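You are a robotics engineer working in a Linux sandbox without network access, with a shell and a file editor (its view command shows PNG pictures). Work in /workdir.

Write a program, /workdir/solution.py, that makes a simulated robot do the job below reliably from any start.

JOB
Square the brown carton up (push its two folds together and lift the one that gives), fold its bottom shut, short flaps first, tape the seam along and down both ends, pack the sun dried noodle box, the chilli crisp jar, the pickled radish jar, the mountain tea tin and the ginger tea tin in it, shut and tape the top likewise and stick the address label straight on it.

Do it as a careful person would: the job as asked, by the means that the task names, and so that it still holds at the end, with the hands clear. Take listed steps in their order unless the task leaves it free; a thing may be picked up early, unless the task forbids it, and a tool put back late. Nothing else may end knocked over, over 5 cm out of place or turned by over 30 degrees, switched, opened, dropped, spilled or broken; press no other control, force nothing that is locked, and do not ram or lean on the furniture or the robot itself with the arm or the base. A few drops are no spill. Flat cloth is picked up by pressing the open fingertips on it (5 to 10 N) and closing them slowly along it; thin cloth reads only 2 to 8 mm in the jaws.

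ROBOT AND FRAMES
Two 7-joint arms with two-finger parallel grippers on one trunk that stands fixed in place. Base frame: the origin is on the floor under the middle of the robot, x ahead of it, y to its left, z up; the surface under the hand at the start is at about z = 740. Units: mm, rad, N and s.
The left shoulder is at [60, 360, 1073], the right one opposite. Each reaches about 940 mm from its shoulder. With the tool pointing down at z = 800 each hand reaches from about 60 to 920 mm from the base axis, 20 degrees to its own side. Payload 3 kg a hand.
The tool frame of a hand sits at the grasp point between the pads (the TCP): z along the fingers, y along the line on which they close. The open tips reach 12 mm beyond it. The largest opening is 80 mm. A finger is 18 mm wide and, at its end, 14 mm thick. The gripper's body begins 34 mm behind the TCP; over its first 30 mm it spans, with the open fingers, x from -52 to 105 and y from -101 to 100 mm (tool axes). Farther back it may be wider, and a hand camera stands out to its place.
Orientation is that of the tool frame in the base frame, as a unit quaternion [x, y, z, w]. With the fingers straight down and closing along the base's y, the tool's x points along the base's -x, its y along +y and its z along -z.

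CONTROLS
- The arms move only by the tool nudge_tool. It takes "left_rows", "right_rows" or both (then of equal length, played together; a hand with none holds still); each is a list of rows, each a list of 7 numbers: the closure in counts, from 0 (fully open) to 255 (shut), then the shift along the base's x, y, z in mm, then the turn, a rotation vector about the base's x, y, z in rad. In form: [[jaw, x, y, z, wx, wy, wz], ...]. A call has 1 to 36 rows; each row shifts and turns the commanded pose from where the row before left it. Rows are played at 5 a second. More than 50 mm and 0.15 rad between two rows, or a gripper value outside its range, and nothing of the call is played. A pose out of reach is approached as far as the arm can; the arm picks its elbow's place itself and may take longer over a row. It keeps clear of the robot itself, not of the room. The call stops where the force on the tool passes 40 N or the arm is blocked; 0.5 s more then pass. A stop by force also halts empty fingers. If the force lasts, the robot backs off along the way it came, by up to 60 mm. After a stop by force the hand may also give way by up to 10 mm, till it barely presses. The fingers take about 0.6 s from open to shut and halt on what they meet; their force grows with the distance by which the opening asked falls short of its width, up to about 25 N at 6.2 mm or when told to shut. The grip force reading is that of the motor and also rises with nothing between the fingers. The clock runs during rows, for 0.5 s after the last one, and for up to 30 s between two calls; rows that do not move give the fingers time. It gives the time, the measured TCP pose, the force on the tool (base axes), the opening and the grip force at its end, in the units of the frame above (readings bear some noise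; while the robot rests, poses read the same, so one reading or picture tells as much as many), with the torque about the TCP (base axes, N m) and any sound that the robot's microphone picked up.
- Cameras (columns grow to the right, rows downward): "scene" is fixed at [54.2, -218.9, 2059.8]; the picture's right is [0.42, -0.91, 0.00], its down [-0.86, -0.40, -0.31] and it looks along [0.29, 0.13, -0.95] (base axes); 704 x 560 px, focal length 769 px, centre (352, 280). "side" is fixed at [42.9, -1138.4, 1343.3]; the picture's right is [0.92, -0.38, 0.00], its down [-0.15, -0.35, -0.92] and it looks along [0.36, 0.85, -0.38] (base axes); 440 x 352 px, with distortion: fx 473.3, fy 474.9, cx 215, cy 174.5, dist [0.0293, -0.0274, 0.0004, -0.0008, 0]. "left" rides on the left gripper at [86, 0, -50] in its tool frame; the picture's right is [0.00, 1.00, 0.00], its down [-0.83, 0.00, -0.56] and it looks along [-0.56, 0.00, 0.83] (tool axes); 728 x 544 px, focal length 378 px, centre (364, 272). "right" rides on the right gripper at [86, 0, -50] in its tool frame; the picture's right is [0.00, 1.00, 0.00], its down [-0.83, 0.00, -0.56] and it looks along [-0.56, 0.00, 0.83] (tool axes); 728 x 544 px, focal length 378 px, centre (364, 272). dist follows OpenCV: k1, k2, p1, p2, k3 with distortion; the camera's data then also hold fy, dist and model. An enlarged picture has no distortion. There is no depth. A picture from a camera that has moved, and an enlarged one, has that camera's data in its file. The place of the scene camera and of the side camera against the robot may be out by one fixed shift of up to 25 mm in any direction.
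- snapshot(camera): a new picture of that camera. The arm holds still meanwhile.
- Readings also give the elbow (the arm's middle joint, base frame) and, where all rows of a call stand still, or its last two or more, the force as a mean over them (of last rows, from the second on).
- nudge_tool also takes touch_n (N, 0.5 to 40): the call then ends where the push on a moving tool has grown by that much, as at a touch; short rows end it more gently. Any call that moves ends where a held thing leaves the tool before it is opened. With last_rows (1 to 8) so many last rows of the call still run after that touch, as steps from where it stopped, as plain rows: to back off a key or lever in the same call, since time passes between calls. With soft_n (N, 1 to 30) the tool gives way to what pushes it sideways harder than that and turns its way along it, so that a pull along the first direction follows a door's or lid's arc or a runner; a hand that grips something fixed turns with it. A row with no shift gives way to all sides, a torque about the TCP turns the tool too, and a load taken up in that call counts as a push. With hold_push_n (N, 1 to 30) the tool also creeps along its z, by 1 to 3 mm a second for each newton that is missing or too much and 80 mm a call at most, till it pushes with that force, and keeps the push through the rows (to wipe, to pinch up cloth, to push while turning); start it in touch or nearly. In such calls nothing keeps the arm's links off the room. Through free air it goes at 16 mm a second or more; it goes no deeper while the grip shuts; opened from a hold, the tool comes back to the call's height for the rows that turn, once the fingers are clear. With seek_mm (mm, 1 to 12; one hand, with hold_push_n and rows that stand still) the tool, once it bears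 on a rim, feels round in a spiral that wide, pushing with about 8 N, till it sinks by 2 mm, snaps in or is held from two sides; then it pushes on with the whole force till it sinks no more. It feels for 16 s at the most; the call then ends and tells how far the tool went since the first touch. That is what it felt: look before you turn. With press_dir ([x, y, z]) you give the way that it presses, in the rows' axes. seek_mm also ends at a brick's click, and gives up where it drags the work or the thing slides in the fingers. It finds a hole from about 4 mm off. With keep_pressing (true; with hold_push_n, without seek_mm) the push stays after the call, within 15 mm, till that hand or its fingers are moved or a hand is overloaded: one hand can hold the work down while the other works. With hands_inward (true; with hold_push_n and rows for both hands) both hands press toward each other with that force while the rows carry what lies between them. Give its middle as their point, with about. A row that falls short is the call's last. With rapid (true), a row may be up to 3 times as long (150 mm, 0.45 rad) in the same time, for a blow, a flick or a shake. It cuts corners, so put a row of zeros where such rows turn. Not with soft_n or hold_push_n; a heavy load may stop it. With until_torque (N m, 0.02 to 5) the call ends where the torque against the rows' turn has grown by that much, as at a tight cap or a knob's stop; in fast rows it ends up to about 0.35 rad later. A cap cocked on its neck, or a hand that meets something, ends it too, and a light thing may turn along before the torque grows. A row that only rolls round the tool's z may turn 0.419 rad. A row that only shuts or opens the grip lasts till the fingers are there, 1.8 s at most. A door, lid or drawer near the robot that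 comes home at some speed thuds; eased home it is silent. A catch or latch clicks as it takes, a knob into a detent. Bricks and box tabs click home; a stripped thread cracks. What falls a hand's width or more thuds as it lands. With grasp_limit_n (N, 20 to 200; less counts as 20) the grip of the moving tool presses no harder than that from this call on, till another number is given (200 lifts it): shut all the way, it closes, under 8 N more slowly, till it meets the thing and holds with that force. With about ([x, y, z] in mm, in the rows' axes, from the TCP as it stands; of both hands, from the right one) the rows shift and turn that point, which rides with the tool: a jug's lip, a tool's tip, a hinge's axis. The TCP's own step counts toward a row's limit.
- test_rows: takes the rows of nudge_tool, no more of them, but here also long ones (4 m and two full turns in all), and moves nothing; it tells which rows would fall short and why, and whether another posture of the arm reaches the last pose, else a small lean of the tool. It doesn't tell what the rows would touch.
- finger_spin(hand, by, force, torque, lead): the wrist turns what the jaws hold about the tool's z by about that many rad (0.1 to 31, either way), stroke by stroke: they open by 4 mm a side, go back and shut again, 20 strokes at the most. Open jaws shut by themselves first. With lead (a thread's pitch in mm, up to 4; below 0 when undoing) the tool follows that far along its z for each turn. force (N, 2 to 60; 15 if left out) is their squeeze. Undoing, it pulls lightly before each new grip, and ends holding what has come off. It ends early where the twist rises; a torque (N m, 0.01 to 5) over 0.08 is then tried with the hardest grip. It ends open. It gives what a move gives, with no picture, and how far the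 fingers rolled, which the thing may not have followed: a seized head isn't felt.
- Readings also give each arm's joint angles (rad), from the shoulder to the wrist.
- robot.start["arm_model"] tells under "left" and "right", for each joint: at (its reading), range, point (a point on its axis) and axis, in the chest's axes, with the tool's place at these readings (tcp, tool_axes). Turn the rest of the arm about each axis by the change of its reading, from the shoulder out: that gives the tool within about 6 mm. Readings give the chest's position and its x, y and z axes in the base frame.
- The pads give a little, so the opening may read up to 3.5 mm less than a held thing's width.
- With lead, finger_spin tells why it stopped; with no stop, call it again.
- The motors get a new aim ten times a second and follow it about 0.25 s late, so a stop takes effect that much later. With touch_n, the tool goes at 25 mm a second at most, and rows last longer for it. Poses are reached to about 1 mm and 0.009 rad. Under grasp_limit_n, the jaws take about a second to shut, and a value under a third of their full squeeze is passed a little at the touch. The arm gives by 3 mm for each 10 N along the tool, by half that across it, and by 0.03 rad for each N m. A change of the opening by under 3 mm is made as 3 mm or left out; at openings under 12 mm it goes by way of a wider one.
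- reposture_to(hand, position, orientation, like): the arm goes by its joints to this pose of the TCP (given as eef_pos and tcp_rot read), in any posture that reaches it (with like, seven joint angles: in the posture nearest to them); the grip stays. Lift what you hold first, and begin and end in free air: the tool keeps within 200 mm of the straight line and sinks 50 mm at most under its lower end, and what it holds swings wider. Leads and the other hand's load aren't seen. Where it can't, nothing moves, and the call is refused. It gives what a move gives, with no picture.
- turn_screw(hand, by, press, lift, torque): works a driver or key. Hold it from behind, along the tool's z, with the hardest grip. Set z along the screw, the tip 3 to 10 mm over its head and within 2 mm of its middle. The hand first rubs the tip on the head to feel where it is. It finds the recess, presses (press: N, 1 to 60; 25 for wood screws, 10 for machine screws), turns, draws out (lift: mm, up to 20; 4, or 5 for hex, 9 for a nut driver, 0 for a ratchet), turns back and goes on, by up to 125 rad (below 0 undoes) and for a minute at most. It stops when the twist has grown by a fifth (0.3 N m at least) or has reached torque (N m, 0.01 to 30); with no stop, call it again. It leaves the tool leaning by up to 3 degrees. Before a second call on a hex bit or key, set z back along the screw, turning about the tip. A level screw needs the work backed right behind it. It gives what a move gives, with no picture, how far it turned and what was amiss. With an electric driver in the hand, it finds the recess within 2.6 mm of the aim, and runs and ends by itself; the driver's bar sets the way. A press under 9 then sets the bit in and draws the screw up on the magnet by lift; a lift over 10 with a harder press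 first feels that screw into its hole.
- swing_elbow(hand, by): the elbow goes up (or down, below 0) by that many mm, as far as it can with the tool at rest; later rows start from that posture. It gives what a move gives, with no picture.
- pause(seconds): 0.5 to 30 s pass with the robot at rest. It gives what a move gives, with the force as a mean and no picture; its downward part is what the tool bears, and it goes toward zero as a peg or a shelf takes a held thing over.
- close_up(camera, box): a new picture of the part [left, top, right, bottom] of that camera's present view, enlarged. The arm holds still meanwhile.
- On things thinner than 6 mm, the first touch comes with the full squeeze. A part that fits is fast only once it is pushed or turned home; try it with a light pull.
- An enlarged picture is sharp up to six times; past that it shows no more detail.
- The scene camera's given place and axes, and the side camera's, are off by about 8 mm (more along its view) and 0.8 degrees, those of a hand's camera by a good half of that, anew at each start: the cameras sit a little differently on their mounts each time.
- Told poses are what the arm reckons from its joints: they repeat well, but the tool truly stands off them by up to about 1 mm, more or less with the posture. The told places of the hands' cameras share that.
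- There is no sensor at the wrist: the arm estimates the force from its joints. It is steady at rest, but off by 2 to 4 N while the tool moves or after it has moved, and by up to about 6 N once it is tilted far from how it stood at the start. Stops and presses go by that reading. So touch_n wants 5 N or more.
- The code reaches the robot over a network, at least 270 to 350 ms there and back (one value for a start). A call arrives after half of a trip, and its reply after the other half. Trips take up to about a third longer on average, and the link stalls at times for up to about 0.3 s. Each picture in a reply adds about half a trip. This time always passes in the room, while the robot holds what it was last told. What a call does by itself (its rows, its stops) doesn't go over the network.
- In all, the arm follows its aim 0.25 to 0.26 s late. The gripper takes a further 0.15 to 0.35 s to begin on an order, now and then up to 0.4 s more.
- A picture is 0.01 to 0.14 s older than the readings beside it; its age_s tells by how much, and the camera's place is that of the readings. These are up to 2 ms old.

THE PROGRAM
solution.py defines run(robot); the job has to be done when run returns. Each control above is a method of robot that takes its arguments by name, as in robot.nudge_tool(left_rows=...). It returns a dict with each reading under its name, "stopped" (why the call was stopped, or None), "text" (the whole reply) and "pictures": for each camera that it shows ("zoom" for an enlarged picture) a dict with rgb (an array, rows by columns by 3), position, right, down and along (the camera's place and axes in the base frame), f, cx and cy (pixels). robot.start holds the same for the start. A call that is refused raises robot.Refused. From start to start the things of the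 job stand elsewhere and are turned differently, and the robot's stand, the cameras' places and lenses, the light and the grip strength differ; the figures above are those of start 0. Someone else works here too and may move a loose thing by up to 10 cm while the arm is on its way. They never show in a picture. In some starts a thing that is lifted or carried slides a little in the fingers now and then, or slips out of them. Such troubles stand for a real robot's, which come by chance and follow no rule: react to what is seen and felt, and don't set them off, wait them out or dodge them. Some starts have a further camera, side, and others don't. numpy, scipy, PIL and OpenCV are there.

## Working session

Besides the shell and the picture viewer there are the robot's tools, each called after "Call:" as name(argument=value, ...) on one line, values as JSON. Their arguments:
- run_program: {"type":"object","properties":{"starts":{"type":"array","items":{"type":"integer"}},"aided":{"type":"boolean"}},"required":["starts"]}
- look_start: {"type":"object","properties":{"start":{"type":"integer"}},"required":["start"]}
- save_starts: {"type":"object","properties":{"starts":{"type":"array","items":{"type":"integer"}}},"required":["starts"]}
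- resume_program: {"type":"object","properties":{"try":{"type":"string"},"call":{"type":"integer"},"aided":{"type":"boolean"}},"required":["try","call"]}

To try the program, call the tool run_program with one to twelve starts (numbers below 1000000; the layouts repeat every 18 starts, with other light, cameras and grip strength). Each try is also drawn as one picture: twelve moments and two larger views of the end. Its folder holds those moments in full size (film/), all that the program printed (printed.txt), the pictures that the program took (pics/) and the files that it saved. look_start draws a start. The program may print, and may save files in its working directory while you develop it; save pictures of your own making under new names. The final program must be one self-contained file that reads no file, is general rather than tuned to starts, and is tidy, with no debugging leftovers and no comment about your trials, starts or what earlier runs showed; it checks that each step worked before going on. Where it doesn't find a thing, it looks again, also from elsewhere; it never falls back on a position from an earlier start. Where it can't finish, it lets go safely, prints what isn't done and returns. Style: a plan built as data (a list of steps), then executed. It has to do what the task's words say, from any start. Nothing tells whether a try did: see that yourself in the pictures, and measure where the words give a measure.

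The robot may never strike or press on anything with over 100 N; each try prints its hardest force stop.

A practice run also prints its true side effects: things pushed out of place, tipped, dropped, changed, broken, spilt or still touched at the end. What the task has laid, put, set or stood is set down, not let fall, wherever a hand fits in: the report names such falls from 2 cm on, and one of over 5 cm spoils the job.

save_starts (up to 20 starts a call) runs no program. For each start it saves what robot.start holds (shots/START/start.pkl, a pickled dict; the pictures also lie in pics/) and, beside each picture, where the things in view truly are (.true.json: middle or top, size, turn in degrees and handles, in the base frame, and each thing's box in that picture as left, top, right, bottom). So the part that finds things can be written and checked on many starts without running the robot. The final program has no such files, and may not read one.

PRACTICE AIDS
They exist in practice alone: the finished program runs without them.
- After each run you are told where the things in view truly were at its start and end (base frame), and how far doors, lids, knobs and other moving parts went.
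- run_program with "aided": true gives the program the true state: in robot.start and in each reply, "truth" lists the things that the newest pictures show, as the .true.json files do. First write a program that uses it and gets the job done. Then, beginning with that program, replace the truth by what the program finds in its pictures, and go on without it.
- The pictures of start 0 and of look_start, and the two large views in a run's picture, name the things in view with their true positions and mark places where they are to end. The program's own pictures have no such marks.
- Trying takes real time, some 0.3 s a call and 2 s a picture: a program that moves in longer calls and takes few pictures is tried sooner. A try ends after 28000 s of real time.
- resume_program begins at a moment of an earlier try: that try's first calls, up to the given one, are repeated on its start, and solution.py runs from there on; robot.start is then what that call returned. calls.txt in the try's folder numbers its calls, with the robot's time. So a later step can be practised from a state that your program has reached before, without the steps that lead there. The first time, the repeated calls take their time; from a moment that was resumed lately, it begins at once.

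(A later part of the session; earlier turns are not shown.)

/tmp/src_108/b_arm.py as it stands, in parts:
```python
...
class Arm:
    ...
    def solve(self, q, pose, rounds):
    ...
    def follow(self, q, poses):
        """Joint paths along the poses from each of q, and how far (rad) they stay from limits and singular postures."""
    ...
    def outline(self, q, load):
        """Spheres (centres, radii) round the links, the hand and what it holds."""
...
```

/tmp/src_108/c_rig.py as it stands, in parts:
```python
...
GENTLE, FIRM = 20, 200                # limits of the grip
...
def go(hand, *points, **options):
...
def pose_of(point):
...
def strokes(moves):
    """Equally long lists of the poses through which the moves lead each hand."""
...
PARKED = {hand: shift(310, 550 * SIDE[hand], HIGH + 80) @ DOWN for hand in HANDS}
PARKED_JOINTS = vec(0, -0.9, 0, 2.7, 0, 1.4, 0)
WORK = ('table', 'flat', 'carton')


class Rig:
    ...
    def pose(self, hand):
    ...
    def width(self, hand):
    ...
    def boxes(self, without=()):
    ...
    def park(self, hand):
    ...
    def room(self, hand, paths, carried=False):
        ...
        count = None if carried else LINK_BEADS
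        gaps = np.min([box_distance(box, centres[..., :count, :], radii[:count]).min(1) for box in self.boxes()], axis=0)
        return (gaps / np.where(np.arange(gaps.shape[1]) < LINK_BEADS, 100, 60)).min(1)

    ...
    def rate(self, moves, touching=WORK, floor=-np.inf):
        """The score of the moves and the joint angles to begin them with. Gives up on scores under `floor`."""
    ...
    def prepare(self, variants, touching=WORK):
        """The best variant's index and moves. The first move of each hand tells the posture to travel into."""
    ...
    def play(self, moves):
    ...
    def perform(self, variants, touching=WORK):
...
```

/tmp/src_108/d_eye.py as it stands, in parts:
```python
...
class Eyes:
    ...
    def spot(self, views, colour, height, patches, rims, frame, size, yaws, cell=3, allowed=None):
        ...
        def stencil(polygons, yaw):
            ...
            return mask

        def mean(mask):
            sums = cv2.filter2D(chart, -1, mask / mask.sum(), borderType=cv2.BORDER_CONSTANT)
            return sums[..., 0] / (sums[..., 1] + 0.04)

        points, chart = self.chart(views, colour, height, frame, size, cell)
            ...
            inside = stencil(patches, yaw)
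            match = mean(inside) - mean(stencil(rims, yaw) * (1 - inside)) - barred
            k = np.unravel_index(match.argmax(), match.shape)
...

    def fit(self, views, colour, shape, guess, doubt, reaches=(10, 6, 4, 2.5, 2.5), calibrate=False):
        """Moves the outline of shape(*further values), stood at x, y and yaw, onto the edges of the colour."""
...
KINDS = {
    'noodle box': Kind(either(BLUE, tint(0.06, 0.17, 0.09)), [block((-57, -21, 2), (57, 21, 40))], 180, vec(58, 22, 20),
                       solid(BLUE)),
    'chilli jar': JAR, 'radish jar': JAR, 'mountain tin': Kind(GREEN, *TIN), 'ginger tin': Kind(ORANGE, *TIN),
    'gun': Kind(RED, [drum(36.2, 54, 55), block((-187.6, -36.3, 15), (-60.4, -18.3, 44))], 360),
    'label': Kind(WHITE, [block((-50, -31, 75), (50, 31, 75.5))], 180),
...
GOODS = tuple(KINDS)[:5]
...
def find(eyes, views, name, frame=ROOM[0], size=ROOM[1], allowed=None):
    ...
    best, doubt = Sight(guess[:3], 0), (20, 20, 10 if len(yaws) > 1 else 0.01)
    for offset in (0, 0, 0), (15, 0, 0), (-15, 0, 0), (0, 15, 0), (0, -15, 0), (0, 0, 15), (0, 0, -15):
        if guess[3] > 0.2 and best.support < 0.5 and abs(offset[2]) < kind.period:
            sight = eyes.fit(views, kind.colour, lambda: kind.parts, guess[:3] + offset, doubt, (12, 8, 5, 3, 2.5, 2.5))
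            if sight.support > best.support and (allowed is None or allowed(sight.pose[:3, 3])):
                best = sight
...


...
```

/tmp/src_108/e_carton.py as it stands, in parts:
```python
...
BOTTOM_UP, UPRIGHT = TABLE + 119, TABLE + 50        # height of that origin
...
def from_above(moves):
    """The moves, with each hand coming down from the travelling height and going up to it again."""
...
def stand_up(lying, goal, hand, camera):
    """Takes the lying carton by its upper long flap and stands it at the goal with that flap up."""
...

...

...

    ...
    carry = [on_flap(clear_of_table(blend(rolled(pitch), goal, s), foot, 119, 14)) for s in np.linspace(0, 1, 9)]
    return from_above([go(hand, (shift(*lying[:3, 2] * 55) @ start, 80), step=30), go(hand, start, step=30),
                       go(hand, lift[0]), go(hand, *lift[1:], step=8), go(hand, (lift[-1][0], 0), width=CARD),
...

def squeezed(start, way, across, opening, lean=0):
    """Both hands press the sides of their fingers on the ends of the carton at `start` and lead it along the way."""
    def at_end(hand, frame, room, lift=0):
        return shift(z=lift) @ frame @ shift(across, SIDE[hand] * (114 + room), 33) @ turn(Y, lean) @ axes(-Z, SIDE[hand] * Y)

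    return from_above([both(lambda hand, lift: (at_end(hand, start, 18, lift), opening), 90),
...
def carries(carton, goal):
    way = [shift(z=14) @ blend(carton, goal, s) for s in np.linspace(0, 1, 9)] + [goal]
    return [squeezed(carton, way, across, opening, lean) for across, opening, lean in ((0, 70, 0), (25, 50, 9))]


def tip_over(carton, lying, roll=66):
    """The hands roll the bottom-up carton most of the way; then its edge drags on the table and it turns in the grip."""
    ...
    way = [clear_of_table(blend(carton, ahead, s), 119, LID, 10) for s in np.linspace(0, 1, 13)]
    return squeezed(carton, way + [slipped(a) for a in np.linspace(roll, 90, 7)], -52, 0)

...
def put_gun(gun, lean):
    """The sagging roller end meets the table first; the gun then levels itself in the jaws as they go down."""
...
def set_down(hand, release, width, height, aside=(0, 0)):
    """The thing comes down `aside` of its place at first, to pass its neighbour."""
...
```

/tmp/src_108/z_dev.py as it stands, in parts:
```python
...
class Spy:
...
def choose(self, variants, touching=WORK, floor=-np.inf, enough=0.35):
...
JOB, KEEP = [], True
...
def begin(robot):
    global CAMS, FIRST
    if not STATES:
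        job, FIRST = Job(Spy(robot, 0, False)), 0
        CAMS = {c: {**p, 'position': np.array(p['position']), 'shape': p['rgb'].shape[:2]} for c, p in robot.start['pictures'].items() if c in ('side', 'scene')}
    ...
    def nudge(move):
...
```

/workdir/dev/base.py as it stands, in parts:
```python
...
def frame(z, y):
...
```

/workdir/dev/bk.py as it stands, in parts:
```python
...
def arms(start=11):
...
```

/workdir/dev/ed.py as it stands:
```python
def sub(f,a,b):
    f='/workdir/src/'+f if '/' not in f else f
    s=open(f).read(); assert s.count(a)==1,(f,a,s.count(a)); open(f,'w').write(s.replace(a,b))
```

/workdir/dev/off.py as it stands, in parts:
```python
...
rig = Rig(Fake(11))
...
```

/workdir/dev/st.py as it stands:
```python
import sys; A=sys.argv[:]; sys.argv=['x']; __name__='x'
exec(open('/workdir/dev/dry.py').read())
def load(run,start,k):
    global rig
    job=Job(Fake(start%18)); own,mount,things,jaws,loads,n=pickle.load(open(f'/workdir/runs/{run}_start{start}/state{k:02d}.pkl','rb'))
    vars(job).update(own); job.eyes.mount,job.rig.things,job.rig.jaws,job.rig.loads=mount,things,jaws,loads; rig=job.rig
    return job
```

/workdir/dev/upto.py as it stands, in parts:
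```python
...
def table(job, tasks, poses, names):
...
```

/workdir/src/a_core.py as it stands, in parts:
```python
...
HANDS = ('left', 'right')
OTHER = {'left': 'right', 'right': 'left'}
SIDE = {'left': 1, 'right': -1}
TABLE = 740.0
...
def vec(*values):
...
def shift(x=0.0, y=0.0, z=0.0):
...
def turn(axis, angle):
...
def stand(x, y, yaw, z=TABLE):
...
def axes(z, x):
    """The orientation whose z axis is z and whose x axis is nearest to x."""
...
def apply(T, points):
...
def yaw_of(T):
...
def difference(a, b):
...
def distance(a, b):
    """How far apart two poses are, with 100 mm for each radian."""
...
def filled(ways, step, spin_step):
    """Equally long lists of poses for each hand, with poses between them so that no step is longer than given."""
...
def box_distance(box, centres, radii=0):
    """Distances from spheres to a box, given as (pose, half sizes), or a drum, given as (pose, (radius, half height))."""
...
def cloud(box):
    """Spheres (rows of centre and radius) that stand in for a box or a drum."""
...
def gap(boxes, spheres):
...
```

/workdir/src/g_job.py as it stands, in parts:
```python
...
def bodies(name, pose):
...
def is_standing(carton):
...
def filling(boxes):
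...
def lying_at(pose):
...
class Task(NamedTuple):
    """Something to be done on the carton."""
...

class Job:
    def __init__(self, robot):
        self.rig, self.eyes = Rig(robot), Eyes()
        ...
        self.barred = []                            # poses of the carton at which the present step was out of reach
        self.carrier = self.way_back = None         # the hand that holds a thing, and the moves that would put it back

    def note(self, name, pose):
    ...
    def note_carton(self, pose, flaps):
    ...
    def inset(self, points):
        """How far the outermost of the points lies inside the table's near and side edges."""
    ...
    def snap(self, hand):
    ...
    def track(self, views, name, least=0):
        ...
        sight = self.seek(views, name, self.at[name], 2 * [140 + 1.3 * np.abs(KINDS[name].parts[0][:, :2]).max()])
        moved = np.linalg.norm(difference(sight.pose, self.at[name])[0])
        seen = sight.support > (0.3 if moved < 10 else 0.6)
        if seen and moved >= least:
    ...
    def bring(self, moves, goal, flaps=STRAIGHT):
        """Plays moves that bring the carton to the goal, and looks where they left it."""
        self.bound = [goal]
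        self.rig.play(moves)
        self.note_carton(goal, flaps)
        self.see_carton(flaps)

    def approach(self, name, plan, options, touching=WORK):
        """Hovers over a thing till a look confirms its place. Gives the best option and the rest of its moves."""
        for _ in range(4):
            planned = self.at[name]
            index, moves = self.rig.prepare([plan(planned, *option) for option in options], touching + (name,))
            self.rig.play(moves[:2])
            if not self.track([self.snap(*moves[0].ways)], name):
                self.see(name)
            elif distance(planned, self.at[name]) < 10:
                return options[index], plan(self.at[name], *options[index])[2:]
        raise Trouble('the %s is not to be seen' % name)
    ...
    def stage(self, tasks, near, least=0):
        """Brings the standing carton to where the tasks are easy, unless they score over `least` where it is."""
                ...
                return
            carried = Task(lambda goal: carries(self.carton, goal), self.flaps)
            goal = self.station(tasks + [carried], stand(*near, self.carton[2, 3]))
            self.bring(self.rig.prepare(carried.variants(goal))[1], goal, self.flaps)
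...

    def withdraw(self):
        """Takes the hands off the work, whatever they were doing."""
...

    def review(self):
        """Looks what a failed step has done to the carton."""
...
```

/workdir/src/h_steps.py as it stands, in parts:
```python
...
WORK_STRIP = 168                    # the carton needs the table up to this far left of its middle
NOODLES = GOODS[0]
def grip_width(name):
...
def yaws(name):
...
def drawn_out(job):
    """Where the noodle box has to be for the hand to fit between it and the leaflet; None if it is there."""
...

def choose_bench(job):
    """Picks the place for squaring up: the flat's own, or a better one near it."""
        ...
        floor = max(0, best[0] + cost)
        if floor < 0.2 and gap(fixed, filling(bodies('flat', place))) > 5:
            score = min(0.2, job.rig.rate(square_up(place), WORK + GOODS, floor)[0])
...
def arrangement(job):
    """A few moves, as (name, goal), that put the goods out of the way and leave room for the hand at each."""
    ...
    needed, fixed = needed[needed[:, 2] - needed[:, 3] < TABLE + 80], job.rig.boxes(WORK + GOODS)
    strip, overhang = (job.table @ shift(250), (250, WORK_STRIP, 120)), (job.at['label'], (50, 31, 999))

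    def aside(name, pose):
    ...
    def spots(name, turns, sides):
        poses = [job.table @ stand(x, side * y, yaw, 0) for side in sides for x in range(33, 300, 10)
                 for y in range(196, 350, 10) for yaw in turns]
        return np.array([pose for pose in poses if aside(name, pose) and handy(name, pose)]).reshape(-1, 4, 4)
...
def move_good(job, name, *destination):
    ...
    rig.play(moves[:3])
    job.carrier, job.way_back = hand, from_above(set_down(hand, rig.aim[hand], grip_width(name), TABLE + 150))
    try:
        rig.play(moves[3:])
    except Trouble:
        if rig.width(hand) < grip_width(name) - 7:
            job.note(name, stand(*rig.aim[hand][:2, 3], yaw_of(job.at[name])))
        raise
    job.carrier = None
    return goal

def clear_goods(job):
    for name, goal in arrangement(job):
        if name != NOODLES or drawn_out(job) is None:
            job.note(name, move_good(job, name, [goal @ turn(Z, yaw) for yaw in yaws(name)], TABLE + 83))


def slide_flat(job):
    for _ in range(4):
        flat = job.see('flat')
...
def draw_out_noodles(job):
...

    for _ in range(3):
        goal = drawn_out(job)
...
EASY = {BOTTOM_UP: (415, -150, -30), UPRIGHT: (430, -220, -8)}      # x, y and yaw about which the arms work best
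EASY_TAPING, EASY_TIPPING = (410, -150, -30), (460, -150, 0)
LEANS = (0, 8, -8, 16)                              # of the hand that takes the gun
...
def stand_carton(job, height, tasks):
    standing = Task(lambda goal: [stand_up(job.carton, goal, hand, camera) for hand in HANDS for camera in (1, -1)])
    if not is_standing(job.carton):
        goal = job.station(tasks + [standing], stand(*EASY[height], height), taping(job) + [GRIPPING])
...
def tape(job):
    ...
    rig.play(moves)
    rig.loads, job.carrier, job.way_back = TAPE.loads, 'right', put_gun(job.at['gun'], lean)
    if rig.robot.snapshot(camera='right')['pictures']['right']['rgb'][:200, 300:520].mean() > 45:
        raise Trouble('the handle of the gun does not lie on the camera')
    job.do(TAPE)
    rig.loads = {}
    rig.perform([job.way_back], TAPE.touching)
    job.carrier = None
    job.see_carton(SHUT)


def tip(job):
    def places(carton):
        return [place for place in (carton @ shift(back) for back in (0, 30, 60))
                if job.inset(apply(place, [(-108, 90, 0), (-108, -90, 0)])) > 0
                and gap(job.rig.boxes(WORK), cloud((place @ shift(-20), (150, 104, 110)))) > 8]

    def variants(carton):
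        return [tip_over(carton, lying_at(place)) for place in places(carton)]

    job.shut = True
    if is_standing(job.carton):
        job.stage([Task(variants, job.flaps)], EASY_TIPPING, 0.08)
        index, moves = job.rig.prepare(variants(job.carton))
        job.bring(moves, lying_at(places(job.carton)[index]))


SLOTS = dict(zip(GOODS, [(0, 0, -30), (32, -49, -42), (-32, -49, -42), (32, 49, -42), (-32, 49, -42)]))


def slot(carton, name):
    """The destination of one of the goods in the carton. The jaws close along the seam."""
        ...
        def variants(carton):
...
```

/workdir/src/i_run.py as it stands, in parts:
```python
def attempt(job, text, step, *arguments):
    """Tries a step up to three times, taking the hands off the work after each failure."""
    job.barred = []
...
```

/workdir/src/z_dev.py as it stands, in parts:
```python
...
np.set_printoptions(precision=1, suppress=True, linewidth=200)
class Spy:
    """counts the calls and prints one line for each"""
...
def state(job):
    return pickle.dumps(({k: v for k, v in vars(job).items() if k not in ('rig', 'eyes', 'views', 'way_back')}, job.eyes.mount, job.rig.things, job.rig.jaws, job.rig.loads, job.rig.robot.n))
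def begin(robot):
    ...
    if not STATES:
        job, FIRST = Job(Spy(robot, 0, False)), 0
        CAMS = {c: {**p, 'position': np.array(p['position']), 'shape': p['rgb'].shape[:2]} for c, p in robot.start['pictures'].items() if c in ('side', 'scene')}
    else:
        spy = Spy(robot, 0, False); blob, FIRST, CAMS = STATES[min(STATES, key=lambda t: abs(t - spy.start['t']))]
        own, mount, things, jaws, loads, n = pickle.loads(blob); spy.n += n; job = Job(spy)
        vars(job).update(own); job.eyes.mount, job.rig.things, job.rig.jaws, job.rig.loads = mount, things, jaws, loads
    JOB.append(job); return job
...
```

View /workdir/pics/m1.png

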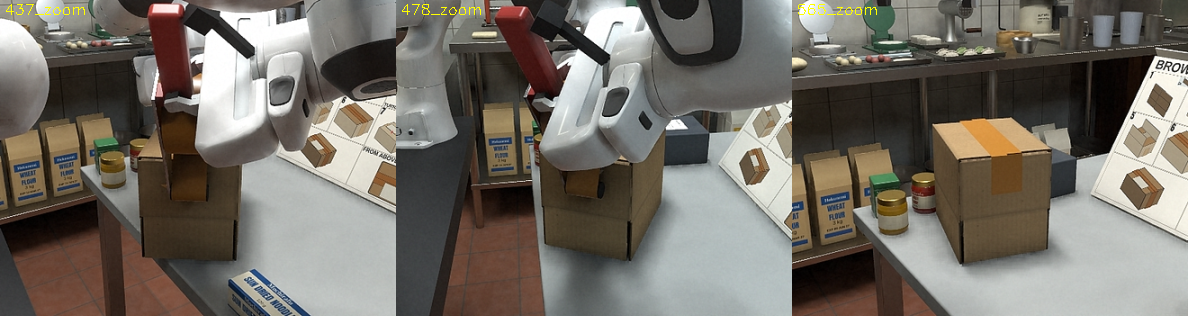

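```bash
cd /workdir && cat > /tmp/t1.py <<'EOF'
exec(open('/workdir/dev/st.py').read())
for run,s,k,goal,short in (('109',57,12,(420,-210,0),162),('109',58,12,(440,-210,0),84),('109',66,12,(400,-160,0),120),('109',55,12,(500,-185,-15),131),('109',60,12,(420,-210,0),106),('109',57,7,(420,-135,-30),0),('109',67,7,(400,-135,-22),0),('109',54,7,(400,-135,-22),0)):
    job=load(run,s,k); rig=job.rig; g=stand(*goal,UPRIGHT if k==12 else BOTTOM_UP)
    pj={h:rig.arms[h].solve(PARKED_JOINTS[None],PARKED[h],20)[0][0] for h in HANDS}
    out=[]
    for hand in HANDS:
        for cam in (1,-1):
            mv=stand_up(job.carton,g,hand,cam); sc,j=rig.rate(mv)
            if j is None: continue
            st=filled(strokes(mv),20,0.1)[hand]
            paths,_=rig.arms[hand].follow(j[hand][None],np.array(st))
            a=rig.outline(hand,paths[0]); b=rig.outline(OTHER[hand],pj[OTHER[hand]])
            gaps=np.linalg.norm(a[0][:,:,None]-b[0][None,None],axis=-1)-a[1][:,None]-b[1]
            z=np.array([p[2,3] for p in st]); n=np.argmin(np.abs(z[:11]-(pose_of(mv[1].ways[hand][0])[2,3]+short)))
            out.append('%s%d %.2f min %.0f stop %.0f%s'%(hand[0],cam,sc,gaps.min(),gaps[n].min(),tuple(map(int,np.unravel_index(gaps[n].argmin(),gaps[n].shape)))))
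    print(s,k,job.carton[:2,3].round(),round(yaw_of(job.carton)),' | '.join(out))
print(rig.arms['right'].shoulder, rig.arms['right'].link.round())
EOF
python3 /tmp/t1.py
```

```text
57 12 [ 457. -163.] 15 l1 0.23 min 25 stop 62(41, 0) | l-1 0.21 min 25 stop 62(41, 0) | r1 -0.95 min 254 stop 425(40, 0) | r-1 -27.40 min 391 stop 494(38, 0)
58 12 [ 438. -137.] 6 l1 0.58 min 88 stop 91(41, 0) | l-1 0.15 min 88 stop 91(41, 0) | r1 -0.91 min 254 stop 303(17, 0) | r-1 -12.45 min 396 stop 440(20, 1)
66 12 [ 479. -162.] 8 l1 0.51 min 71 stop 77(41, 0) | l-1 0.26 min 71 stop 77(41, 0) | r1 -1.00 min 225 stop 343(17, 0) | r-1 -1.41 min 398 stop 466(20, 0)
55 12 [ 481. -152.] 12 l1 0.30 min 58 stop 72(41, 0) | l-1 -5.18 min 58 stop 72(41, 0) | r1 -1.42 min 232 stop 368(17, 0) | r-1 -0.66 min 473 stop 482(38, 0)
60 12 [ 437. -136.] 7 l1 0.58 min 83 stop 90(41, 0) | l-1 0.19 min 83 stop 90(41, 0) | r1 -0.81 min 256 stop 308(17, 1) | r-1 -2.93 min 392 stop 411(9, 4)
57 7 [ 470. -125.] 2 l1 0.49 min 126 stop 128(41, 0) | l-1 -3.05 min 126 stop 128(41, 0) | r1 -0.93 min 235 stop 284(17, 0) | r-1 -1.87 min 394 stop 398(41, 0)
67 7 [ 429. -124.] 0 l1 0.49 min 129 stop 130(41, 0) | l-1 -0.05 min 119 stop 130(41, 0) | r1 -3.93 min 328 stop 338(40, 0) | r-1 -3.88 min 369 stop 371(41, 0)
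54 7 [ 401. -122.] -1 l1 0.47 min 133 stop 140(41, 0) | l-1 -0.11 min 111 stop 128(44, 0) | r1 -3.10 min 309 stop 322(40, 0) | r-1 -3.03 min 354 stop 358(20, 0)
[  60.  -360.1 1073.1] [[   0.    0.    0.]
 [ -42.   -8.  313.]
 [  79.   22.   11.]
 [ 342.   95. -169.]
 [   0.    0.    0.]
 [  85.   23. -107.]
 [   0.    0. -100.]]
```

```bash
cd /workdir && python3 - <<'EOF'
exec(open('/workdir/dev/ed.py').read())
# vision
sub('d_eye.py', """        def mean(mask):
            sums = cv2.filter2D(chart, -1, mask / mask.sum(), borderType=cv2.BORDER_CONSTANT)
            return sums[..., 0] / (sums[..., 1] + 0.04)
""", """        def mean(mask, unseen):
            sums = cv2.filter2D(chart, -1, mask / mask.sum(), borderType=cv2.BORDER_CONSTANT)
            return sums[..., 0] / (sums[..., 1] + unseen * (1 - sums[..., 1]))
""")
sub('d_eye.py', "match = mean(inside) - mean(stencil(rims, yaw) * (1 - inside)) - barred", "match = mean(inside, 0.5) - mean(stencil(rims, yaw) * (1 - inside), 0.04) - barred")
sub('d_eye.py', """    for offset in (0, 0, 0), (15, 0, 0), (-15, 0, 0), (0, 15, 0), (0, -15, 0), (0, 0, 15), (0, 0, -15):
        if guess[3] > 0.2 and best.support < 0.5 and abs(offset[2]) < kind.period:
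            sight = eyes.fit(views, kind.colour, lambda: kind.parts, guess[:3] + offset, doubt, (12, 8, 5, 3, 2.5, 2.5))
""", """    nearby = [guess[:3] + sign * offset for offset in 15 * np.eye(3)[:2 + (len(yaws) > 1)] for sign in (1, -1)]
    for k, start in enumerate([guess[:3], np.r_[frame[:2, 3], yaw_of(frame)], *nearby]):
        if guess[3] > 0.2 and (k < 2 or best.support < 0.5):
            sight = eyes.fit(views, kind.colour, lambda: kind.parts, start, doubt, (12, 8, 5, 3, 2.5, 2.5))
""")
sub('g_job.py', "moved = np.linalg.norm(difference(sight.pose, self.at[name])[0])\n        seen = sight.support > (0.3 if moved < 10 else 0.6)", "moved = distance(sight.pose, self.at[name])\n        seen = sight.support > (0.3 if moved < 20 else 0.6)")
# the other shoulder
sub('c_rig.py', """        gaps = np.min([box_distance(box, centres[..., :count, :], radii[:count]).min(1) for box in self.boxes()], axis=0)
""", """        shoulder = shift(*self.arms[OTHER[hand]].shoulder), (SHOULDER_ROOM, SHOULDER_ROOM)
        gaps = np.min([box_distance(box, centres[..., :count, :], radii[:count]).min(1) for box in self.boxes() + [shoulder]], axis=0)
""")
sub('c_rig.py', "WORK = ('table', 'flat', 'carton')\n", "SHOULDER_ROOM = 160                 # the robot lets no arm come nearer to the other one's shoulder\nWORK = ('table', 'flat', 'carton')\n")
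sub('e_carton.py', "(shift(*lying[:3, 2] * 55) @ start, 80)", "(shift(*lying[:3, 2] * 30) @ start, 80)")
# recovery
sub('g_job.py', """        self.bound = [goal]
        self.rig.play(moves)
        self.note_carton(goal, flaps)
""", """        self.rig.play(moves[:2])
        self.bound = [goal]
        self.rig.play(moves[2:])
        self.note_carton(goal, flaps)
""")
EOF
sed -n '/def play/,$p' src/c_rig.py; cat dev/test_survey.py | head -30
```

```text
    def play(self, moves):
        waiting = {hand for move in moves for hand in move.joints}
        for k, move in enumerate(moves):
            for hand, joints in move.joints.items():
                other = OTHER[hand]
                self.rise(hand)
                if other != self.busy and (other in waiting or all(other not in m.ways for m in moves)):
                    self.park(other)
                self.travel(hand, pose_of(move.ways[hand][0]), joints)
                waiting.remove(hand)
                if not waiting and len(moves) > k + 2:
                    self.rehearse(moves[k:])
            self.nudge(move)

    def perform(self, variants, touching=WORK):
        self.play(self.prepare(variants, touching)[1])
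exec(open('/workdir/dev/off.py').read())
from multiprocessing import Pool
def one(n):
    D=data(n); P=true_poses(n); e=Eyes(); over=views(D,'over'); t0=time.time()
    V=views(D,'flat','over')
    f=find(e,over,'flat'); f=e.fit(V,BROWN,lambda:KINDS['flat'].parts,f.values,(20,20,10),(14,8,5,3,2.5),True)
    t=find_table(e,V,f.pose); l=find_leaflet(e,V,t.pose); inv=np.linalg.inv(t.pose)
    def err(s,k,per):
        d=np.linalg.inv(P[k])@s.pose; return '%s %.0f %.0f %.0f s%.1f'%(k[:3],d[0,3],d[1,3],wrap(yaw_of(d),per) if per>10 else 0,s.support)
    lt=inv@l.pose; out=['%d T %s s%.1f'%(n,t.values.round(),t.support),'L%s'%lt[:2,3].round(),err(l,'leaflet',360),err(f,'flat',360)]
    area=t.pose@shift(lt[0,3]/2),(lt[0,3]/2+100,t.values[3]+60)
    before=lambda p:(apply(np.linalg.inv(l.pose),p)[...,0]<-15)|(abs(apply(np.linalg.inv(l.pose),p)[...,1])>225)
    for name,k in (('noodle box','noodle'),('mountain tin','mountain'),('ginger tin','ginger'),('gun','gun'),('label','label')):
        s=find(e,V,name,*area,before); out.append(err(s,k,KINDS[name].period))
        if k=='gun': gun=s
    far=lambda s,r: (lambda p: np.linalg.norm(p[...,:2]-s.values[:2],axis=-1)>r)
    a=find(e,V,'chilli jar',*area,lambda p:before(p)&far(gun,200)(p)); b=find(e,V,'chilli jar',*area,lambda p:before(p)&far(gun,200)(p)&far(a,45)(p))
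    a,b=sorted((a,b),key=lambda s:-np.nanmean(e.chart(V,RED,50,s.pose,(30,30),3)[1][...,0]))
    out+=[err(a,'chilli',10),err(b,'radish',10),'%.0fs'%(time.time()-t0)]
    pickle.dump((t.pose,t.values[3]),open(f'/tmp/table{n}.pkl','wb'))
    return '|'.join(out)
with Pool(2) as p: print('\n'.join(p.map(one,range(18))))
```

```bash
cd /workdir && python3 - <<'EOF'
exec(open('/workdir/dev/ed.py').read())
sub('g_job.py', """        self.rig.play(moves[:2])
        self.bound = [goal]
        self.rig.play(moves[2:])
        self.note_carton(goal, flaps)
""", """        try:
            self.rig.play(moves)
        except Trouble as trouble:
            self.bound = [] if isinstance(trouble, OutOfReach) else [goal]
            raise
        self.note_carton(goal, flaps)
""")
sub('g_job.py', "        self.carrier = self.way_back = None         # the hand that holds a thing, and the moves that would put it back\n",
 "        self.held = None                            # a hand, the thing that it holds, and moves that put it back\n")
s = open('/workdir/src/g_job.py').read()
a, b = s.index("    def withdraw("), s.index("    def review(")
s = s[:a] + '''    def put_back(self):
        self.rig.perform([self.held.way_back], tuple(self.rig.things))
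        self.held, self.rig.loads = None, {}

    def withdraw(self):
        """Takes the hands off the work, whatever they were doing."""
        rig = self.rig
        if self.held:
            hand, name, _ = self.held
            rig.nudge(go(hand, rig.aim[hand], wait=1))
            if rig.jaws[hand] or rig.width(hand) < 15:
                self.note(name, stand(*rig.aim[hand][:2, 3], yaw_of(self.at[name])))
                self.held, rig.loads = None, {}
        for hand in HANDS:
            here = rig.aim[hand]
            if not (self.held and hand == self.held.hand) and rig.jaws[hand] == 0 and rig.width(hand) > 1:
                rig.nudge(go(hand, (here, rig.width(hand) + 10), squeeze=FIRM))
                rig.nudge(go(hand, here @ shift(z=-40), step=10, slack=40))
        for hand in HANDS[::-1] * 2:
            try:
                rig.park(hand)
            except Trouble:
                continue
        if self.held:
            self.put_back()

''' + s[b:]
s = s.replace('''class Job:
''', '''class Held(NamedTuple):
    hand: str
    name: str
    way_back: list


class Job:
''')
open('/workdir/src/g_job.py', 'w').write(s)
sub('h_steps.py', """    job.carrier, job.way_back = hand, from_above(set_down(hand, rig.aim[hand], grip_width(name), TABLE + 150))
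    try:
        rig.play(moves[3:])
    except Trouble:
        if rig.width(hand) < grip_width(name) - 7:
            job.note(name, stand(*rig.aim[hand][:2, 3], yaw_of(job.at[name])))
        raise
    job.carrier = None
""", """    job.held = Held(hand, name, from_above(set_down(hand, rig.aim[hand], grip_width(name), TABLE + 150)))
    rig.play(moves[3:])
    job.held = None
""")
sub('h_steps.py', """    for name, goal in arrangement(job):
        if name != NOODLES or drawn_out(job) is None:
            job.note(name, move_good(job, name, [goal @ turn(Z, yaw) for yaw in yaws(name)], TABLE + 83))
""", """    for name, goal in arrangement(job):
        if name != NOODLES or drawn_out(job) is None:
            reach = np.hypot(*KINDS[name].size[:2])
            track = np.linspace([*job.at[name][:2, 3], TABLE + 60, reach], [*goal[:2, 3], TABLE + 60, reach], 40)
            height = 32 if gap(job.rig.boxes(WORK + (name,)), track) > 8 else 83
            job.note(name, move_good(job, name, [goal @ turn(Z, yaw) for yaw in yaws(name)], TABLE + height))
""")
sub('h_steps.py', "    rig.loads, job.carrier, job.way_back = TAPE.loads, 'right', put_gun(job.at['gun'], lean)\n", "    rig.loads, job.held = TAPE.loads, Held('right', 'gun', put_gun(job.at['gun'], lean))\n")
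sub('h_steps.py', """    rig.loads = {}
    rig.perform([job.way_back], TAPE.touching)
    job.carrier = None
""", """    job.put_back()
""")
sub('i_run.py', "up to three times", "up to four times"); sub('i_run.py', "range(3)", "range(4)")
sub('h_steps.py', """def choose_bench(job):""", '''def can_stand(job, lying):
    """Whether a hand could take the carton that lies so and stand it up."""
    goal = stand(*lying[:2, 3], yaw_of(lying), UPRIGHT)
    return job.rig.choose(standing_up(lying).variants(goal), WORK + GOODS, 0.06, 0.06)[1] is not None


def standing_up(lying):
    return Task(lambda goal: [stand_up(lying, goal, hand, camera) for hand in HANDS for camera in (1, -1)])


def choose_bench(job):''')
sub('h_steps.py', "if floor < 0.2 and gap(fixed, filling(bodies('flat', place))) > 5:", "if floor < 0.2 and gap(fixed, filling(bodies('flat', place))) > 5 and can_stand(job, lying_at(place)):")
sub('h_steps.py', "    standing = Task(lambda goal: [stand_up(job.carton, goal, hand, camera) for hand in HANDS for camera in (1, -1)])\n", "    standing = standing_up(job.carton)\n")
# development log
s = open('/workdir/src/z_dev.py').read()
s = s.replace("class Spy:", '''import builtins
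LOGF = []
def print(*a):
    if not LOGF: LOGF.append(open('log.txt', 'w'))
    builtins.print(*a, file=LOGF[0], flush=True); t = ' '.join(map(str, a))
    if t.startswith(('could not', '== end', '!')): builtins.print(JOB[0].rig.robot.n if JOB else '', t[:130])
class Spy:''')
s = s.replace("Job(Spy(robot, 0, False)), 0", "Job(Spy(robot, 0, True)), 0").replace("spy = Spy(robot, 0, False)", "spy = Spy(robot, 0, True)").replace("'views', 'way_back')", "'views', 'held')")
s = s.replace("        vars(job).update(own);", "        vars(job).update({k: v for k, v in own.items() if k in vars(job)});")
open('/workdir/src/z_dev.py', 'w').write(s)
for f in ('upto',):
    s = open('/workdir/dev/%s.py' % f).read(); open('/workdir/dev/%s.py' % f, 'w').write(s.replace("'way_back'", "'held'"))
EOF
cat dev/layouts.py | head -12; cat > /tmp/t2.py <<'EOF'
exec(open('/workdir/dev/st.py').read())
s=int(A[1]); job=load('109',s,11); rig=job.rig; c=job.carton; print(c[:2,3].round(),round(yaw_of(c)), 'table',job.table[:2,3].round())
def ok(place): return job.inset(apply(place, [(-108, 90, 0), (-108, -90, 0)])) > 0 and gap(job.rig.boxes(WORK), cloud((place @ shift(-20), (150, 104, 110)))) > 8
for yaw in (-22,-15,-7,0,7):
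    for y in (-185,-160,-135,-110):
        row=[]
        for x in (430,460,490,520):
            p=stand(x,y,yaw,BOTTOM_UP)
            if not ok(p): row.append('      --        '); continue
            goal = stand(x,y,yaw, UPRIGHT)
            row.append('%5.2f %5.2f %5.2f'%(rig.choose([tip_over(c,lying_at(p))],WORK,-0.5)[0],rig.choose([tip_over(p,lying_at(p))],WORK,-0.5)[0],rig.choose(standing_up(lying_at(p)).variants(goal)[:1],WORK,-0.5)[0]))
        print('%3d %4d'%(yaw,y),' | '.join(row),flush=True)
EOF
OMP_NUM_THREADS=1 python3 /tmp/t2.py 57 > /tmp/o1.txt & OMP_NUM_THREADS=1 python3 dev/test_survey.py > /tmp/o2.txt; wait; cat /tmp/o1.txt; python3 - <<'EOF'
import re
for l in open('/tmp/o2.txt'):
    bad=[p for p in l.strip().split('|')[2:-1] if max(abs(float(v)) for v in p.split()[1:4])>4 or float(p.split()[4][1:])<0.4]
    print(l.split()[0], bad, end='; ')
EOF
```

```text
exec(open('/workdir/dev/off.py').read())
def canvas(table, half):
    im=np.full((330,400,3),255,np.uint8)
    return im
def px(p): # base frame -> picture, x up, y left; 0.42 px/mm
    p=np.asarray(p); return np.int32(np.round(np.stack([200-(p[...,1]+150)*0.4, 325-(p[...,0]-130)*0.4],-1)))
def rect(im,pose,hx,hy,c,t=1):
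    cv2.polylines(im,[px(apply(pose,[(-hx,-hy,0),(hx,-hy,0),(hx,hy,0),(-hx,hy,0)]))],True,c,t)
def base(n,goods=True):
    P=true_poses(n); table,half=pickle.load(open(f'/tmp/table{n}.pkl','rb')); im=canvas(table,half)
    rect(im,table@shift(350),350,half,(150,150,150))
    rect(im,P['leaflet']@shift(48),48,210,(0,0,0))Traceback (most recent call last):
  File "/tmp/t2.py", line 12, in <module>
    print('%3d %4d'%(yaw,y),' | '.join(row),flush=True)
    ~~~~~^^^^^^^^^^^^^^^^^^^^^^^^^^^^^^^^^^^^^^^^^^^^^^
TypeError: print() got an unexpected keyword argument 'flush'
```

```bash
cd /workdir && python3 - <<'EOF'
exec(open('/workdir/dev/ed.py').read())
sub('z_dev.py', """def print(*a):
    if not LOGF: LOGF.append(open('log.txt', 'w'))
""", """def print(*a, **k):
    if not LOGF: return builtins.print(*a, **k)
""")
sub('z_dev.py', "    global CAMS, FIRST\n", "    global CAMS, FIRST\n    LOGF.append(open('log.txt', 'w'))\n")
EOF
rm -f log.txt; OMP_NUM_THREADS=1 python3 /tmp/t2.py 57 > /tmp/o1.txt & OMP_NUM_THREADS=1 python3 dev/test_survey.py > /tmp/o2.txt; wait; cat /tmp/o1.txt; python3 - <<'EOF'
import re
for l in open('/tmp/o2.txt'):
    bad=[p for p in l.strip().split('|')[2:-1] if max(abs(float(v)) for v in p.split()[1:4])>4 or float(p.split()[4][1:])<0.4]
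    print(l.split()[0], bad, end='; ')
EOF
```

```text
[ 432. -135.] -31 table [ 312. -171.]
-22 -185       --         | -0.50 -0.50  0.49 | -0.50 -0.50  0.32 | -0.50 -0.50 -0.50
-22 -160       --         | -0.50 -0.50  0.43 | -0.50 -0.50  0.42 | -0.50 -0.50  0.28
-22 -135       --         | -0.50 -0.50  0.41 | -0.50 -0.50  0.38 | -0.50 -0.50  0.35
-22 -110       --         | -0.50 -0.50  0.36 | -0.50 -0.50  0.33 | -0.50 -0.50  0.31
-15 -185       --         | -0.50 -0.50  0.54 | -0.50 -0.50  0.38 | -0.50 -0.50 -0.41
-15 -160       --         | -0.50 -0.50  0.53 | -0.50 -0.50  0.52 | -0.50 -0.50  0.35
-15 -135       --         | -0.50 -0.50  0.52 | -0.50 -0.50  0.51 | -0.50 -0.50  0.49
-15 -110       --         | -0.50 -0.50  0.46 | -0.50 -0.50  0.48 | -0.50 -0.50  0.47
 -7 -185 -0.02 -0.02  0.15 | -0.50 -0.50  0.27 | -0.50 -0.50  0.41 | -0.50 -0.50  0.15
 -7 -160  0.03  0.07  0.39 | -0.50 -0.50  0.49 | -0.50 -0.50  0.57 | -0.50 -0.50  0.42
 -7 -135  0.03  0.09  0.57 | -0.04 -0.04  0.56 | -0.50 -0.50  0.56 | -0.50 -0.50  0.55
 -7 -110  0.03  0.04  0.54 | -0.34 -0.34  0.55 | -0.50 -0.50  0.53 | -0.50 -0.50  0.54
  0 -185  0.01  0.01 -0.20 | -0.02 -0.02 -0.06 | -0.50 -0.50  0.10 | -0.50 -0.50  0.27
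  0 -160  0.03  0.12  0.04 |  0.03  0.21  0.16 |  0.03  0.04  0.31 | -0.50 -0.50  0.48
  0 -135  0.03  0.13  0.28 | -0.07 -0.07  0.38 | -0.32 -0.32  0.52 | -0.50 -0.50  0.58
  0 -110  0.03  0.06  0.52 | -0.30 -0.30  0.58 | -0.39 -0.39  0.58 | -0.50 -0.50  0.58
  7 -185  0.03  0.16 -0.50 |  0.03  0.25 -0.36 |  0.03  0.20 -0.16 | -0.50 -0.50  0.06
  7 -160  0.03  0.17 -0.29 |  0.03  0.26 -0.15 | -0.13 -0.13  0.03 | -0.50 -0.50  0.23
  7 -135  0.03  0.18 -0.06 | -0.02 -0.02  0.07 | -0.27 -0.27  0.23 | -0.50 -0.50  0.41
  7 -110  0.03  0.19  0.18 | -0.18 -0.18  0.29 | -0.44 -0.44  0.44 | -0.50 -0.50  0.58
0 ['gun 5 -2 -0 s0.9']; 1 []; 2 ['gun 5 -0 0 s0.9']; 3 ['gun 5 1 0 s0.9']; 4 []; 5 []; 6 ['gun 7 2 1 s0.9']; 7 ['gun 5 -1 -0 s0.9']; 8 ['gun 5 -1 -0 s1.0']; 9 ['gun 5 -1 0 s1.0']; 10 ['gun 5 1 1 s1.0']; 11 ['lea -1 1 0 s0.3', 'gun 6 3 -0 s0.9']; 12 ['gun 6 -1 -1 s1.0']; 13 ['gun 6 2 0 s0.9']; 14 ['gun 6 -1 -0 s1.0']; 15 ['gun 5 -1 0 s1.0']; 16 ['gun 5 2 0 s1.0']; 17 ['gun 5 -1 1 s1.0']; 
```

```bash
cd /workdir && python3 - <<'EOF'
exec(open('/workdir/dev/ed.py').read())
sub('e_carton.py', "def tip_over(carton, lying, roll=66):", "def tip_over(carton, lying, lean, roll=66):")
sub('e_carton.py', "np.linspace(roll, 90, 7)], -52, 0)", "np.linspace(roll, 90, 7)], -52, 0, lean)")
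EOF
cat > /tmp/t2.py <<'EOF'
exec(open('/workdir/dev/st.py').read())
s=int(A[1]); lean=int(A[2]); job=load('109',s,11); rig=job.rig; c=job.carton; print(c[:2,3].round(),round(yaw_of(c)), 'table',job.table[:2,3].round(), lean)
def ok(place): return job.inset(apply(place, [(-108, 90, 0), (-108, -90, 0)])) > 0 and gap(job.rig.boxes(WORK), cloud((place @ shift(-20), (150, 104, 110)))) > 8
for yaw in (-22,-15,-7,0):
    for y in (-185,-160,-135):
        row=[]
        for x in (430,460,490,520):
            p=stand(x,y,yaw,BOTTOM_UP)
            if not ok(p): row.append('    --     '); continue
            row.append('%5.2f %5.2f'%(rig.choose([tip_over(c,lying_at(p),lean)],WORK,-0.5)[0],rig.choose([tip_over(p,lying_at(p),lean)],WORK,-0.5)[0]))
        print('%3d %4d'%(yaw,y),' | '.join(row),flush=True)
why(tip_over(c,lying_at(stand(460,-160,-7,BOTTOM_UP)),lean))
EOF
OMP_NUM_THREADS=1 python3 /tmp/t2.py 57 -20 > /tmp/o1.txt & OMP_NUM_THREADS=1 python3 /tmp/t2.py 57 -32 > /tmp/o2.txt; wait; cat /tmp/o1.txt /tmp/o2.txt | cut -c1-200
```

```text
[ 432. -135.] -31 table [ 312. -171.] -20
-22 -185     --      | -0.50 -0.50 | -0.50 -0.50 | -0.50 -0.50
-22 -160     --      | -0.50 -0.50 | -0.50 -0.50 | -0.50 -0.50
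-22 -135     --      | -0.50 -0.50 | -0.50 -0.50 | -0.50 -0.50
-15 -185     --      | -0.50 -0.50 | -0.50 -0.50 | -0.50 -0.50
-15 -160     --      | -0.50 -0.05 | -0.50 -0.50 | -0.50 -0.50
-15 -135     --      | -0.50 -0.02 | -0.50 -0.50 | -0.50 -0.50
 -7 -185 -0.50 -0.50 | -0.50 -0.03 | -0.50  0.06 | -0.50 -0.50
 -7 -160 -0.50 -0.50 | -0.50 -0.02 | -0.50  0.07 | -0.50 -0.50
 -7 -135 -0.50 -0.50 | -0.50  0.01 | -0.50  0.09 | -0.50  0.05
  0 -185 -0.50 -0.50 | -0.50  0.01 | -0.50  0.09 | -0.50  0.13
  0 -160 -0.50 -0.50 | -0.50  0.02 | -0.50  0.10 | -0.50  0.14
  0 -135 -0.50 -0.05 | -0.50  0.04 | -0.50  0.12 | -0.50  0.16
left [0.34, 0.29, 0.28, 0.25, 0.21] err 0 at 4/27 [454.8   5.2 937. ] limit j4 0.55 at 3 j4min 1.14 j6 0.25 {'label': (154, 35)}
right [-0.71] err 0 at 14/27 [ 392.2 -259.9  916. ] limit j4 0.00 at 4 j4min 1.87 j6 0.81 {'trunk': (-61, 95), 'gun': (169, 33)}
arms [0.88, 0.88, 0.93, 1.04, 1.09, 1.06, 0.83, 0.77, 0.68, 0.6, 0.54, 0.49, 0.47, 0.47, 0.55, 0.35, 0.33, 0.31, 0.86, 0.82, 0.77, 0.68, 0.67, 0.72, 0.86, 0.91, 1.0]
[ 432. -135.] -31 table [ 312. -171.] -32
-22 -185     --      | -0.50 -0.50 | -0.50 -0.50 | -0.50 -0.50
-22 -160     --      | -0.50 -0.50 | -0.50 -0.50 | -0.50 -0.50
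-22 -135     --      | -0.50 -0.10 | -0.50  0.03 | -0.50 -0.50
-15 -185     --      | -0.50 -0.50 | -0.50 -0.03 | -0.50 -0.50
-15 -160     --      | -0.50 -0.50 | -0.50 -0.01 | -0.50 -0.50
-15 -135     --      | -0.50 -0.10 | -0.50  0.03 | -0.50  0.11
 -7 -185 -0.50 -0.50 | -0.50 -0.50 | -0.50 -0.01 | -0.50 -0.02
 -7 -160 -0.50 -0.50 | -0.50 -0.50 | -0.50  0.01 | -0.50 -0.01
 -7 -135 -0.50 -0.50 | -0.50 -0.08 | -0.50  0.04 | -0.50  0.07
  0 -185 -0.50 -0.50 | -0.50 -0.48 | -0.50 -0.45 | -0.50  0.04
  0 -160 -0.50 -0.50 | -0.50 -0.07 | -0.50 -0.39 | -0.50  0.05
  0 -135 -0.50 -0.50 | -0.50 -0.03 | -0.50  0.01 | -0.50 -0.35
left [0.15, 0.12, 0.05, 0.02] err 0 at 4/27 [454.8   5.2 937. ] limit j4 0.47 at 2 j4min 1.37 j6 0.07 {}
right [-0.91] err 6 at 4/27 [ 320.3 -221.9  937. ] limit j4 0.00 at 4 j4min 1.91 j6 1.19 {'trunk': (-83, 85)}
arms [0.97, 0.97, 1.07, 1.1, 1.12, 1.14, 0.86, 0.79, 0.63, 0.49, 0.36, 0.25, 0.16, 0.11, 0.08, 0.06, 0.07, 0.08, 0.56, 0.41, 0.35, 0.35, 0.51, 0.37, 0.33, 0.39, 0.43]
```

```bash
cd /workdir && python3 - <<'EOF'
exec(open('/workdir/dev/ed.py').read())
sub('e_carton.py', "def squeezed(start, way, across, opening, lean=0):", "def squeezed(start, way, across, opening, leans):")
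sub('e_carton.py', "33) @ turn(Y, lean) @ axes(-Z, SIDE[hand] * Y)", "33) @ turn(Y, lean) @ axes(-Z, SIDE[hand] * Y)")
sub('e_carton.py', """    def at_end(hand, frame, room, lift=0):
""", """    def at_end(hand, frame, room, lift=0):
        lean = leans[HANDS.index(hand)]
""")
sub('e_carton.py', "squeezed(carton, way, across, opening, lean) for across", "squeezed(carton, way, across, opening, (lean, lean)) for across")
sub('e_carton.py', "def tip_over(carton, lying, lean, roll=66):", "def tip_over(carton, lying, leans, roll=66):")
sub('e_carton.py', "-52, 0, lean)", "-52, 0, leans)")
EOF
sed -i 's/lean=int(A\[2\])/lean=eval(A[2])/; s/^why(.*/why(tip_over(c,lying_at(stand(460,-160,-15,BOTTOM_UP)),lean))/' /tmp/t2.py
OMP_NUM_THREADS=1 python3 /tmp/t2.py 57 "(-20,0)" > /tmp/o1.txt & OMP_NUM_THREADS=1 python3 /tmp/t2.py 57 "(-20,6)" > /tmp/o2.txt; wait; cat /tmp/o1.txt /tmp/o2.txt | cut -c1-200
```

```text
[ 432. -135.] -31 table [ 312. -171.] (-20, 0)
-22 -185     --      | -0.50 -0.50 | -0.50 -0.50 | -0.50 -0.50
-22 -160     --      | -0.50 -0.50 | -0.50 -0.50 | -0.50 -0.50
-22 -135     --      | -0.50 -0.50 | -0.50 -0.50 | -0.50 -0.50
-15 -185     --      | -0.50 -0.50 | -0.50 -0.50 | -0.50 -0.50
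-15 -160     --      |  0.03  0.12 | -0.50 -0.50 | -0.50 -0.50
-15 -135     --      |  0.03  0.14 | -0.50 -0.50 | -0.50 -0.50
 -7 -185 -0.02 -0.02 | -0.15 -0.15 | -0.14 -0.14 | -0.50 -0.50
 -7 -160  0.03  0.07 |  0.03  0.16 |  0.03  0.25 | -0.50 -0.50
 -7 -135  0.03  0.09 |  0.03  0.18 |  0.03  0.27 |  0.03  0.05
  0 -185  0.01  0.01 | -0.02 -0.02 |  0.03  0.19 | -0.09 -0.09
  0 -160  0.03  0.12 |  0.03  0.21 |  0.03  0.30 | -0.09 -0.09
  0 -135  0.03  0.13 |  0.03  0.22 |  0.03  0.21 | -0.10 -0.10
left [0.26, 0.25, 0.24, 0.21, 0.08] err 0 at 8/24 [430.4 -19.2 934. ] limit j4 0.54 at 4 j4min 0.75 j6 0.15 {}
right [0.03, -0.03, -0.65] err 0 at 8/24 [ 335.1 -218.5  941.9] limit j4 0.04 at 5 j4min 1.82 j6 0.68 {'trunk': (8, 113), 'gun': (109, 7)}
arms [0.99, 0.99, 0.98, 0.96, 0.95, 0.93, 0.68, 0.65, 0.57, 0.54, 0.56, 0.6, 0.63, 0.64, 0.65, 1.23, 1.21, 1.24, 1.28, 1.36, 1.28, 1.24, 1.21, 1.24]
[ 432. -135.] -31 table [ 312. -171.] (-20, 6)
-22 -185     --      | -0.50 -0.50 | -0.50 -0.50 | -0.50 -0.50
-22 -160     --      | -0.50 -0.50 | -0.50 -0.50 | -0.50 -0.50
-22 -135     --      | -0.50 -0.50 | -0.50 -0.50 | -0.50 -0.50
-15 -185     --      | -0.50 -0.50 | -0.50 -0.50 | -0.50 -0.50
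-15 -160     --      | -0.08 -0.08 | -0.50 -0.50 | -0.50 -0.50
-15 -135     --      |  0.07  0.20 | -0.50 -0.50 | -0.50 -0.50
 -7 -185 -0.17 -0.17 | -0.34 -0.34 | -0.34 -0.34 | -0.50 -0.50
 -7 -160  0.07  0.14 |  0.07  0.10 |  0.07  0.15 | -0.50 -0.50
 -7 -135  0.07  0.16 |  0.07  0.25 |  0.07  0.34 | -0.11 -0.11
  0 -185 -0.08 -0.08 | -0.17 -0.17 |  0.02  0.02 | -0.47 -0.47
  0 -160  0.07  0.19 |  0.07  0.28 |  0.07  0.23 | -0.47 -0.47
  0 -135  0.07  0.20 |  0.07  0.29 |  0.07  0.21 | -0.47 -0.47
left [0.26, 0.25, 0.24, 0.21, 0.08] err 0 at 8/24 [430.4 -19.2 934. ] limit j4 0.54 at 4 j4min 0.75 j6 0.15 {}
right [0.07, 0.07, 0.04, -0.0] err 0 at 8/24 [ 335.1 -218.5  941.9] limit j4 0.08 at 5 j4min 1.78 j6 0.75 {'trunk': (9, 118), 'gun': (90, -1)}
arms [0.95, 0.95, 0.93, 0.92, 0.9, 0.88, 0.63, 0.6, 0.54, 0.53, 0.56, 0.6, 0.63, 0.64, 0.64, 1.24, 1.24, 1.29, 1.36, 1.43, 1.36, 1.3, 1.25, 1.26]
```

```bash
cd /workdir && python3 - <<'EOF'
exec(open('/workdir/dev/ed.py').read())
s = open('/workdir/src/h_steps.py').read()
a, b = s.index("def tip(job):"), s.index("SLOTS = ")
s = s[:a] + '''def tip(job):
    def fits(place):
        return (job.inset(apply(place, [(-108, 90, 0), (-108, -90, 0)])) > 0
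                and gap(job.rig.boxes(WORK), cloud((place @ shift(-20), (150, 104, 110)))) > 8 and can_stand(job, lying_at(place)))

    def options(carton):
        places = filter(fits, (carton, carton @ shift(40)))
        return [(lying_at(place), leans) for place in places for leans in ((0, 0), (-20, 3))]

    def variants(carton):
        return [tip_over(carton, *option) for option in options(carton)]

    job.shut = True
    if is_standing(job.carton):
        job.stage([Task(variants, job.flaps)], EASY_TIPPING, 0.08)
        index, moves = job.rig.prepare(variants(job.carton))
        job.bring(moves, options(job.carton)[index][0])


''' + s[b:]
open('/workdir/src/h_steps.py', 'w').write(s)
sub('h_steps.py', "WORK + GOODS, 0.06, 0.06)", "WORK + GOODS, 0.12, 0.12)")
sub('h_steps.py', "(410, -150, -30), (460, -150, 0)", "(410, -150, -30), (470, -145, -5)")
sub('h_steps.py', "    strip, overhang = (job.table @ shift(250), (250, WORK_STRIP, 120)), (job.at['label'], (50, 31, 999))\n",
"""    wider = 0.6 * (-170 - job.table[1, 3])
    strip, overhang = (job.table @ shift(250, wider / 2), (250, WORK_STRIP + wider / 2, 120)), (job.at['label'], (50, 31, 999))
""")
sub('h_steps.py', "for y in range(196, 350, 10)", "for y in range(166, 350, 10)")
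sub('g_job.py', """            carried = Task(lambda goal: carries(self.carton, goal), self.flaps)
""", """            if max(self.flaps) > -25:
                continue
            carried = Task(lambda goal: carries(self.carton, goal), self.flaps)
""")
EOF
rm -f /tmp/dry_*.pkl; (OMP_NUM_THREADS=1 nohup python3 dev/dry.py 99 0 1 2 3 4 5 6 7 8 9 10 11 12 13 14 17 > /tmp/dry_all.txt 2>&1 &); cat > /tmp/tail.py <<'EOF'
def run(robot):
    job = begin(robot); rig = job.rig; plain = rig.nudge
    def nudge(move):
        try: return plain(move)
        finally:
            if job.held:
                T = snap(rig, ('zzz',), 'side', around=job.carton[:3, 3] + 60 * Z, size=260); H = np.linalg.inv(rig.pose('right')); out = []
                g = T.get('red tape gun')
                if g: out += ['gun', apply(H, g['centre']), g.get('handles') and apply(H, g['handles'][0][:3])]
                if 'brown carton' in T and 'brown carton back wall' in T:
                    out += ['carton', apply(np.linalg.inv(job.carton), (vec(*T['brown carton']['centre']) + T['brown carton back wall']['centre']) / 2), T['brown carton']['yaw']]
                print('   >>', *out)
    rig.nudge = nudge
    try: tape(job)
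    except Trouble as e: print('could not', e)
EOF
python3 dev/mk.py 109:61:10,109:55:10 10 /tmp/tail.py
```

```text
109_start61 call 382 t 795.4 ['side', 'scene']
109_start55 call 339 t 742.3 ['side', 'scene']
```

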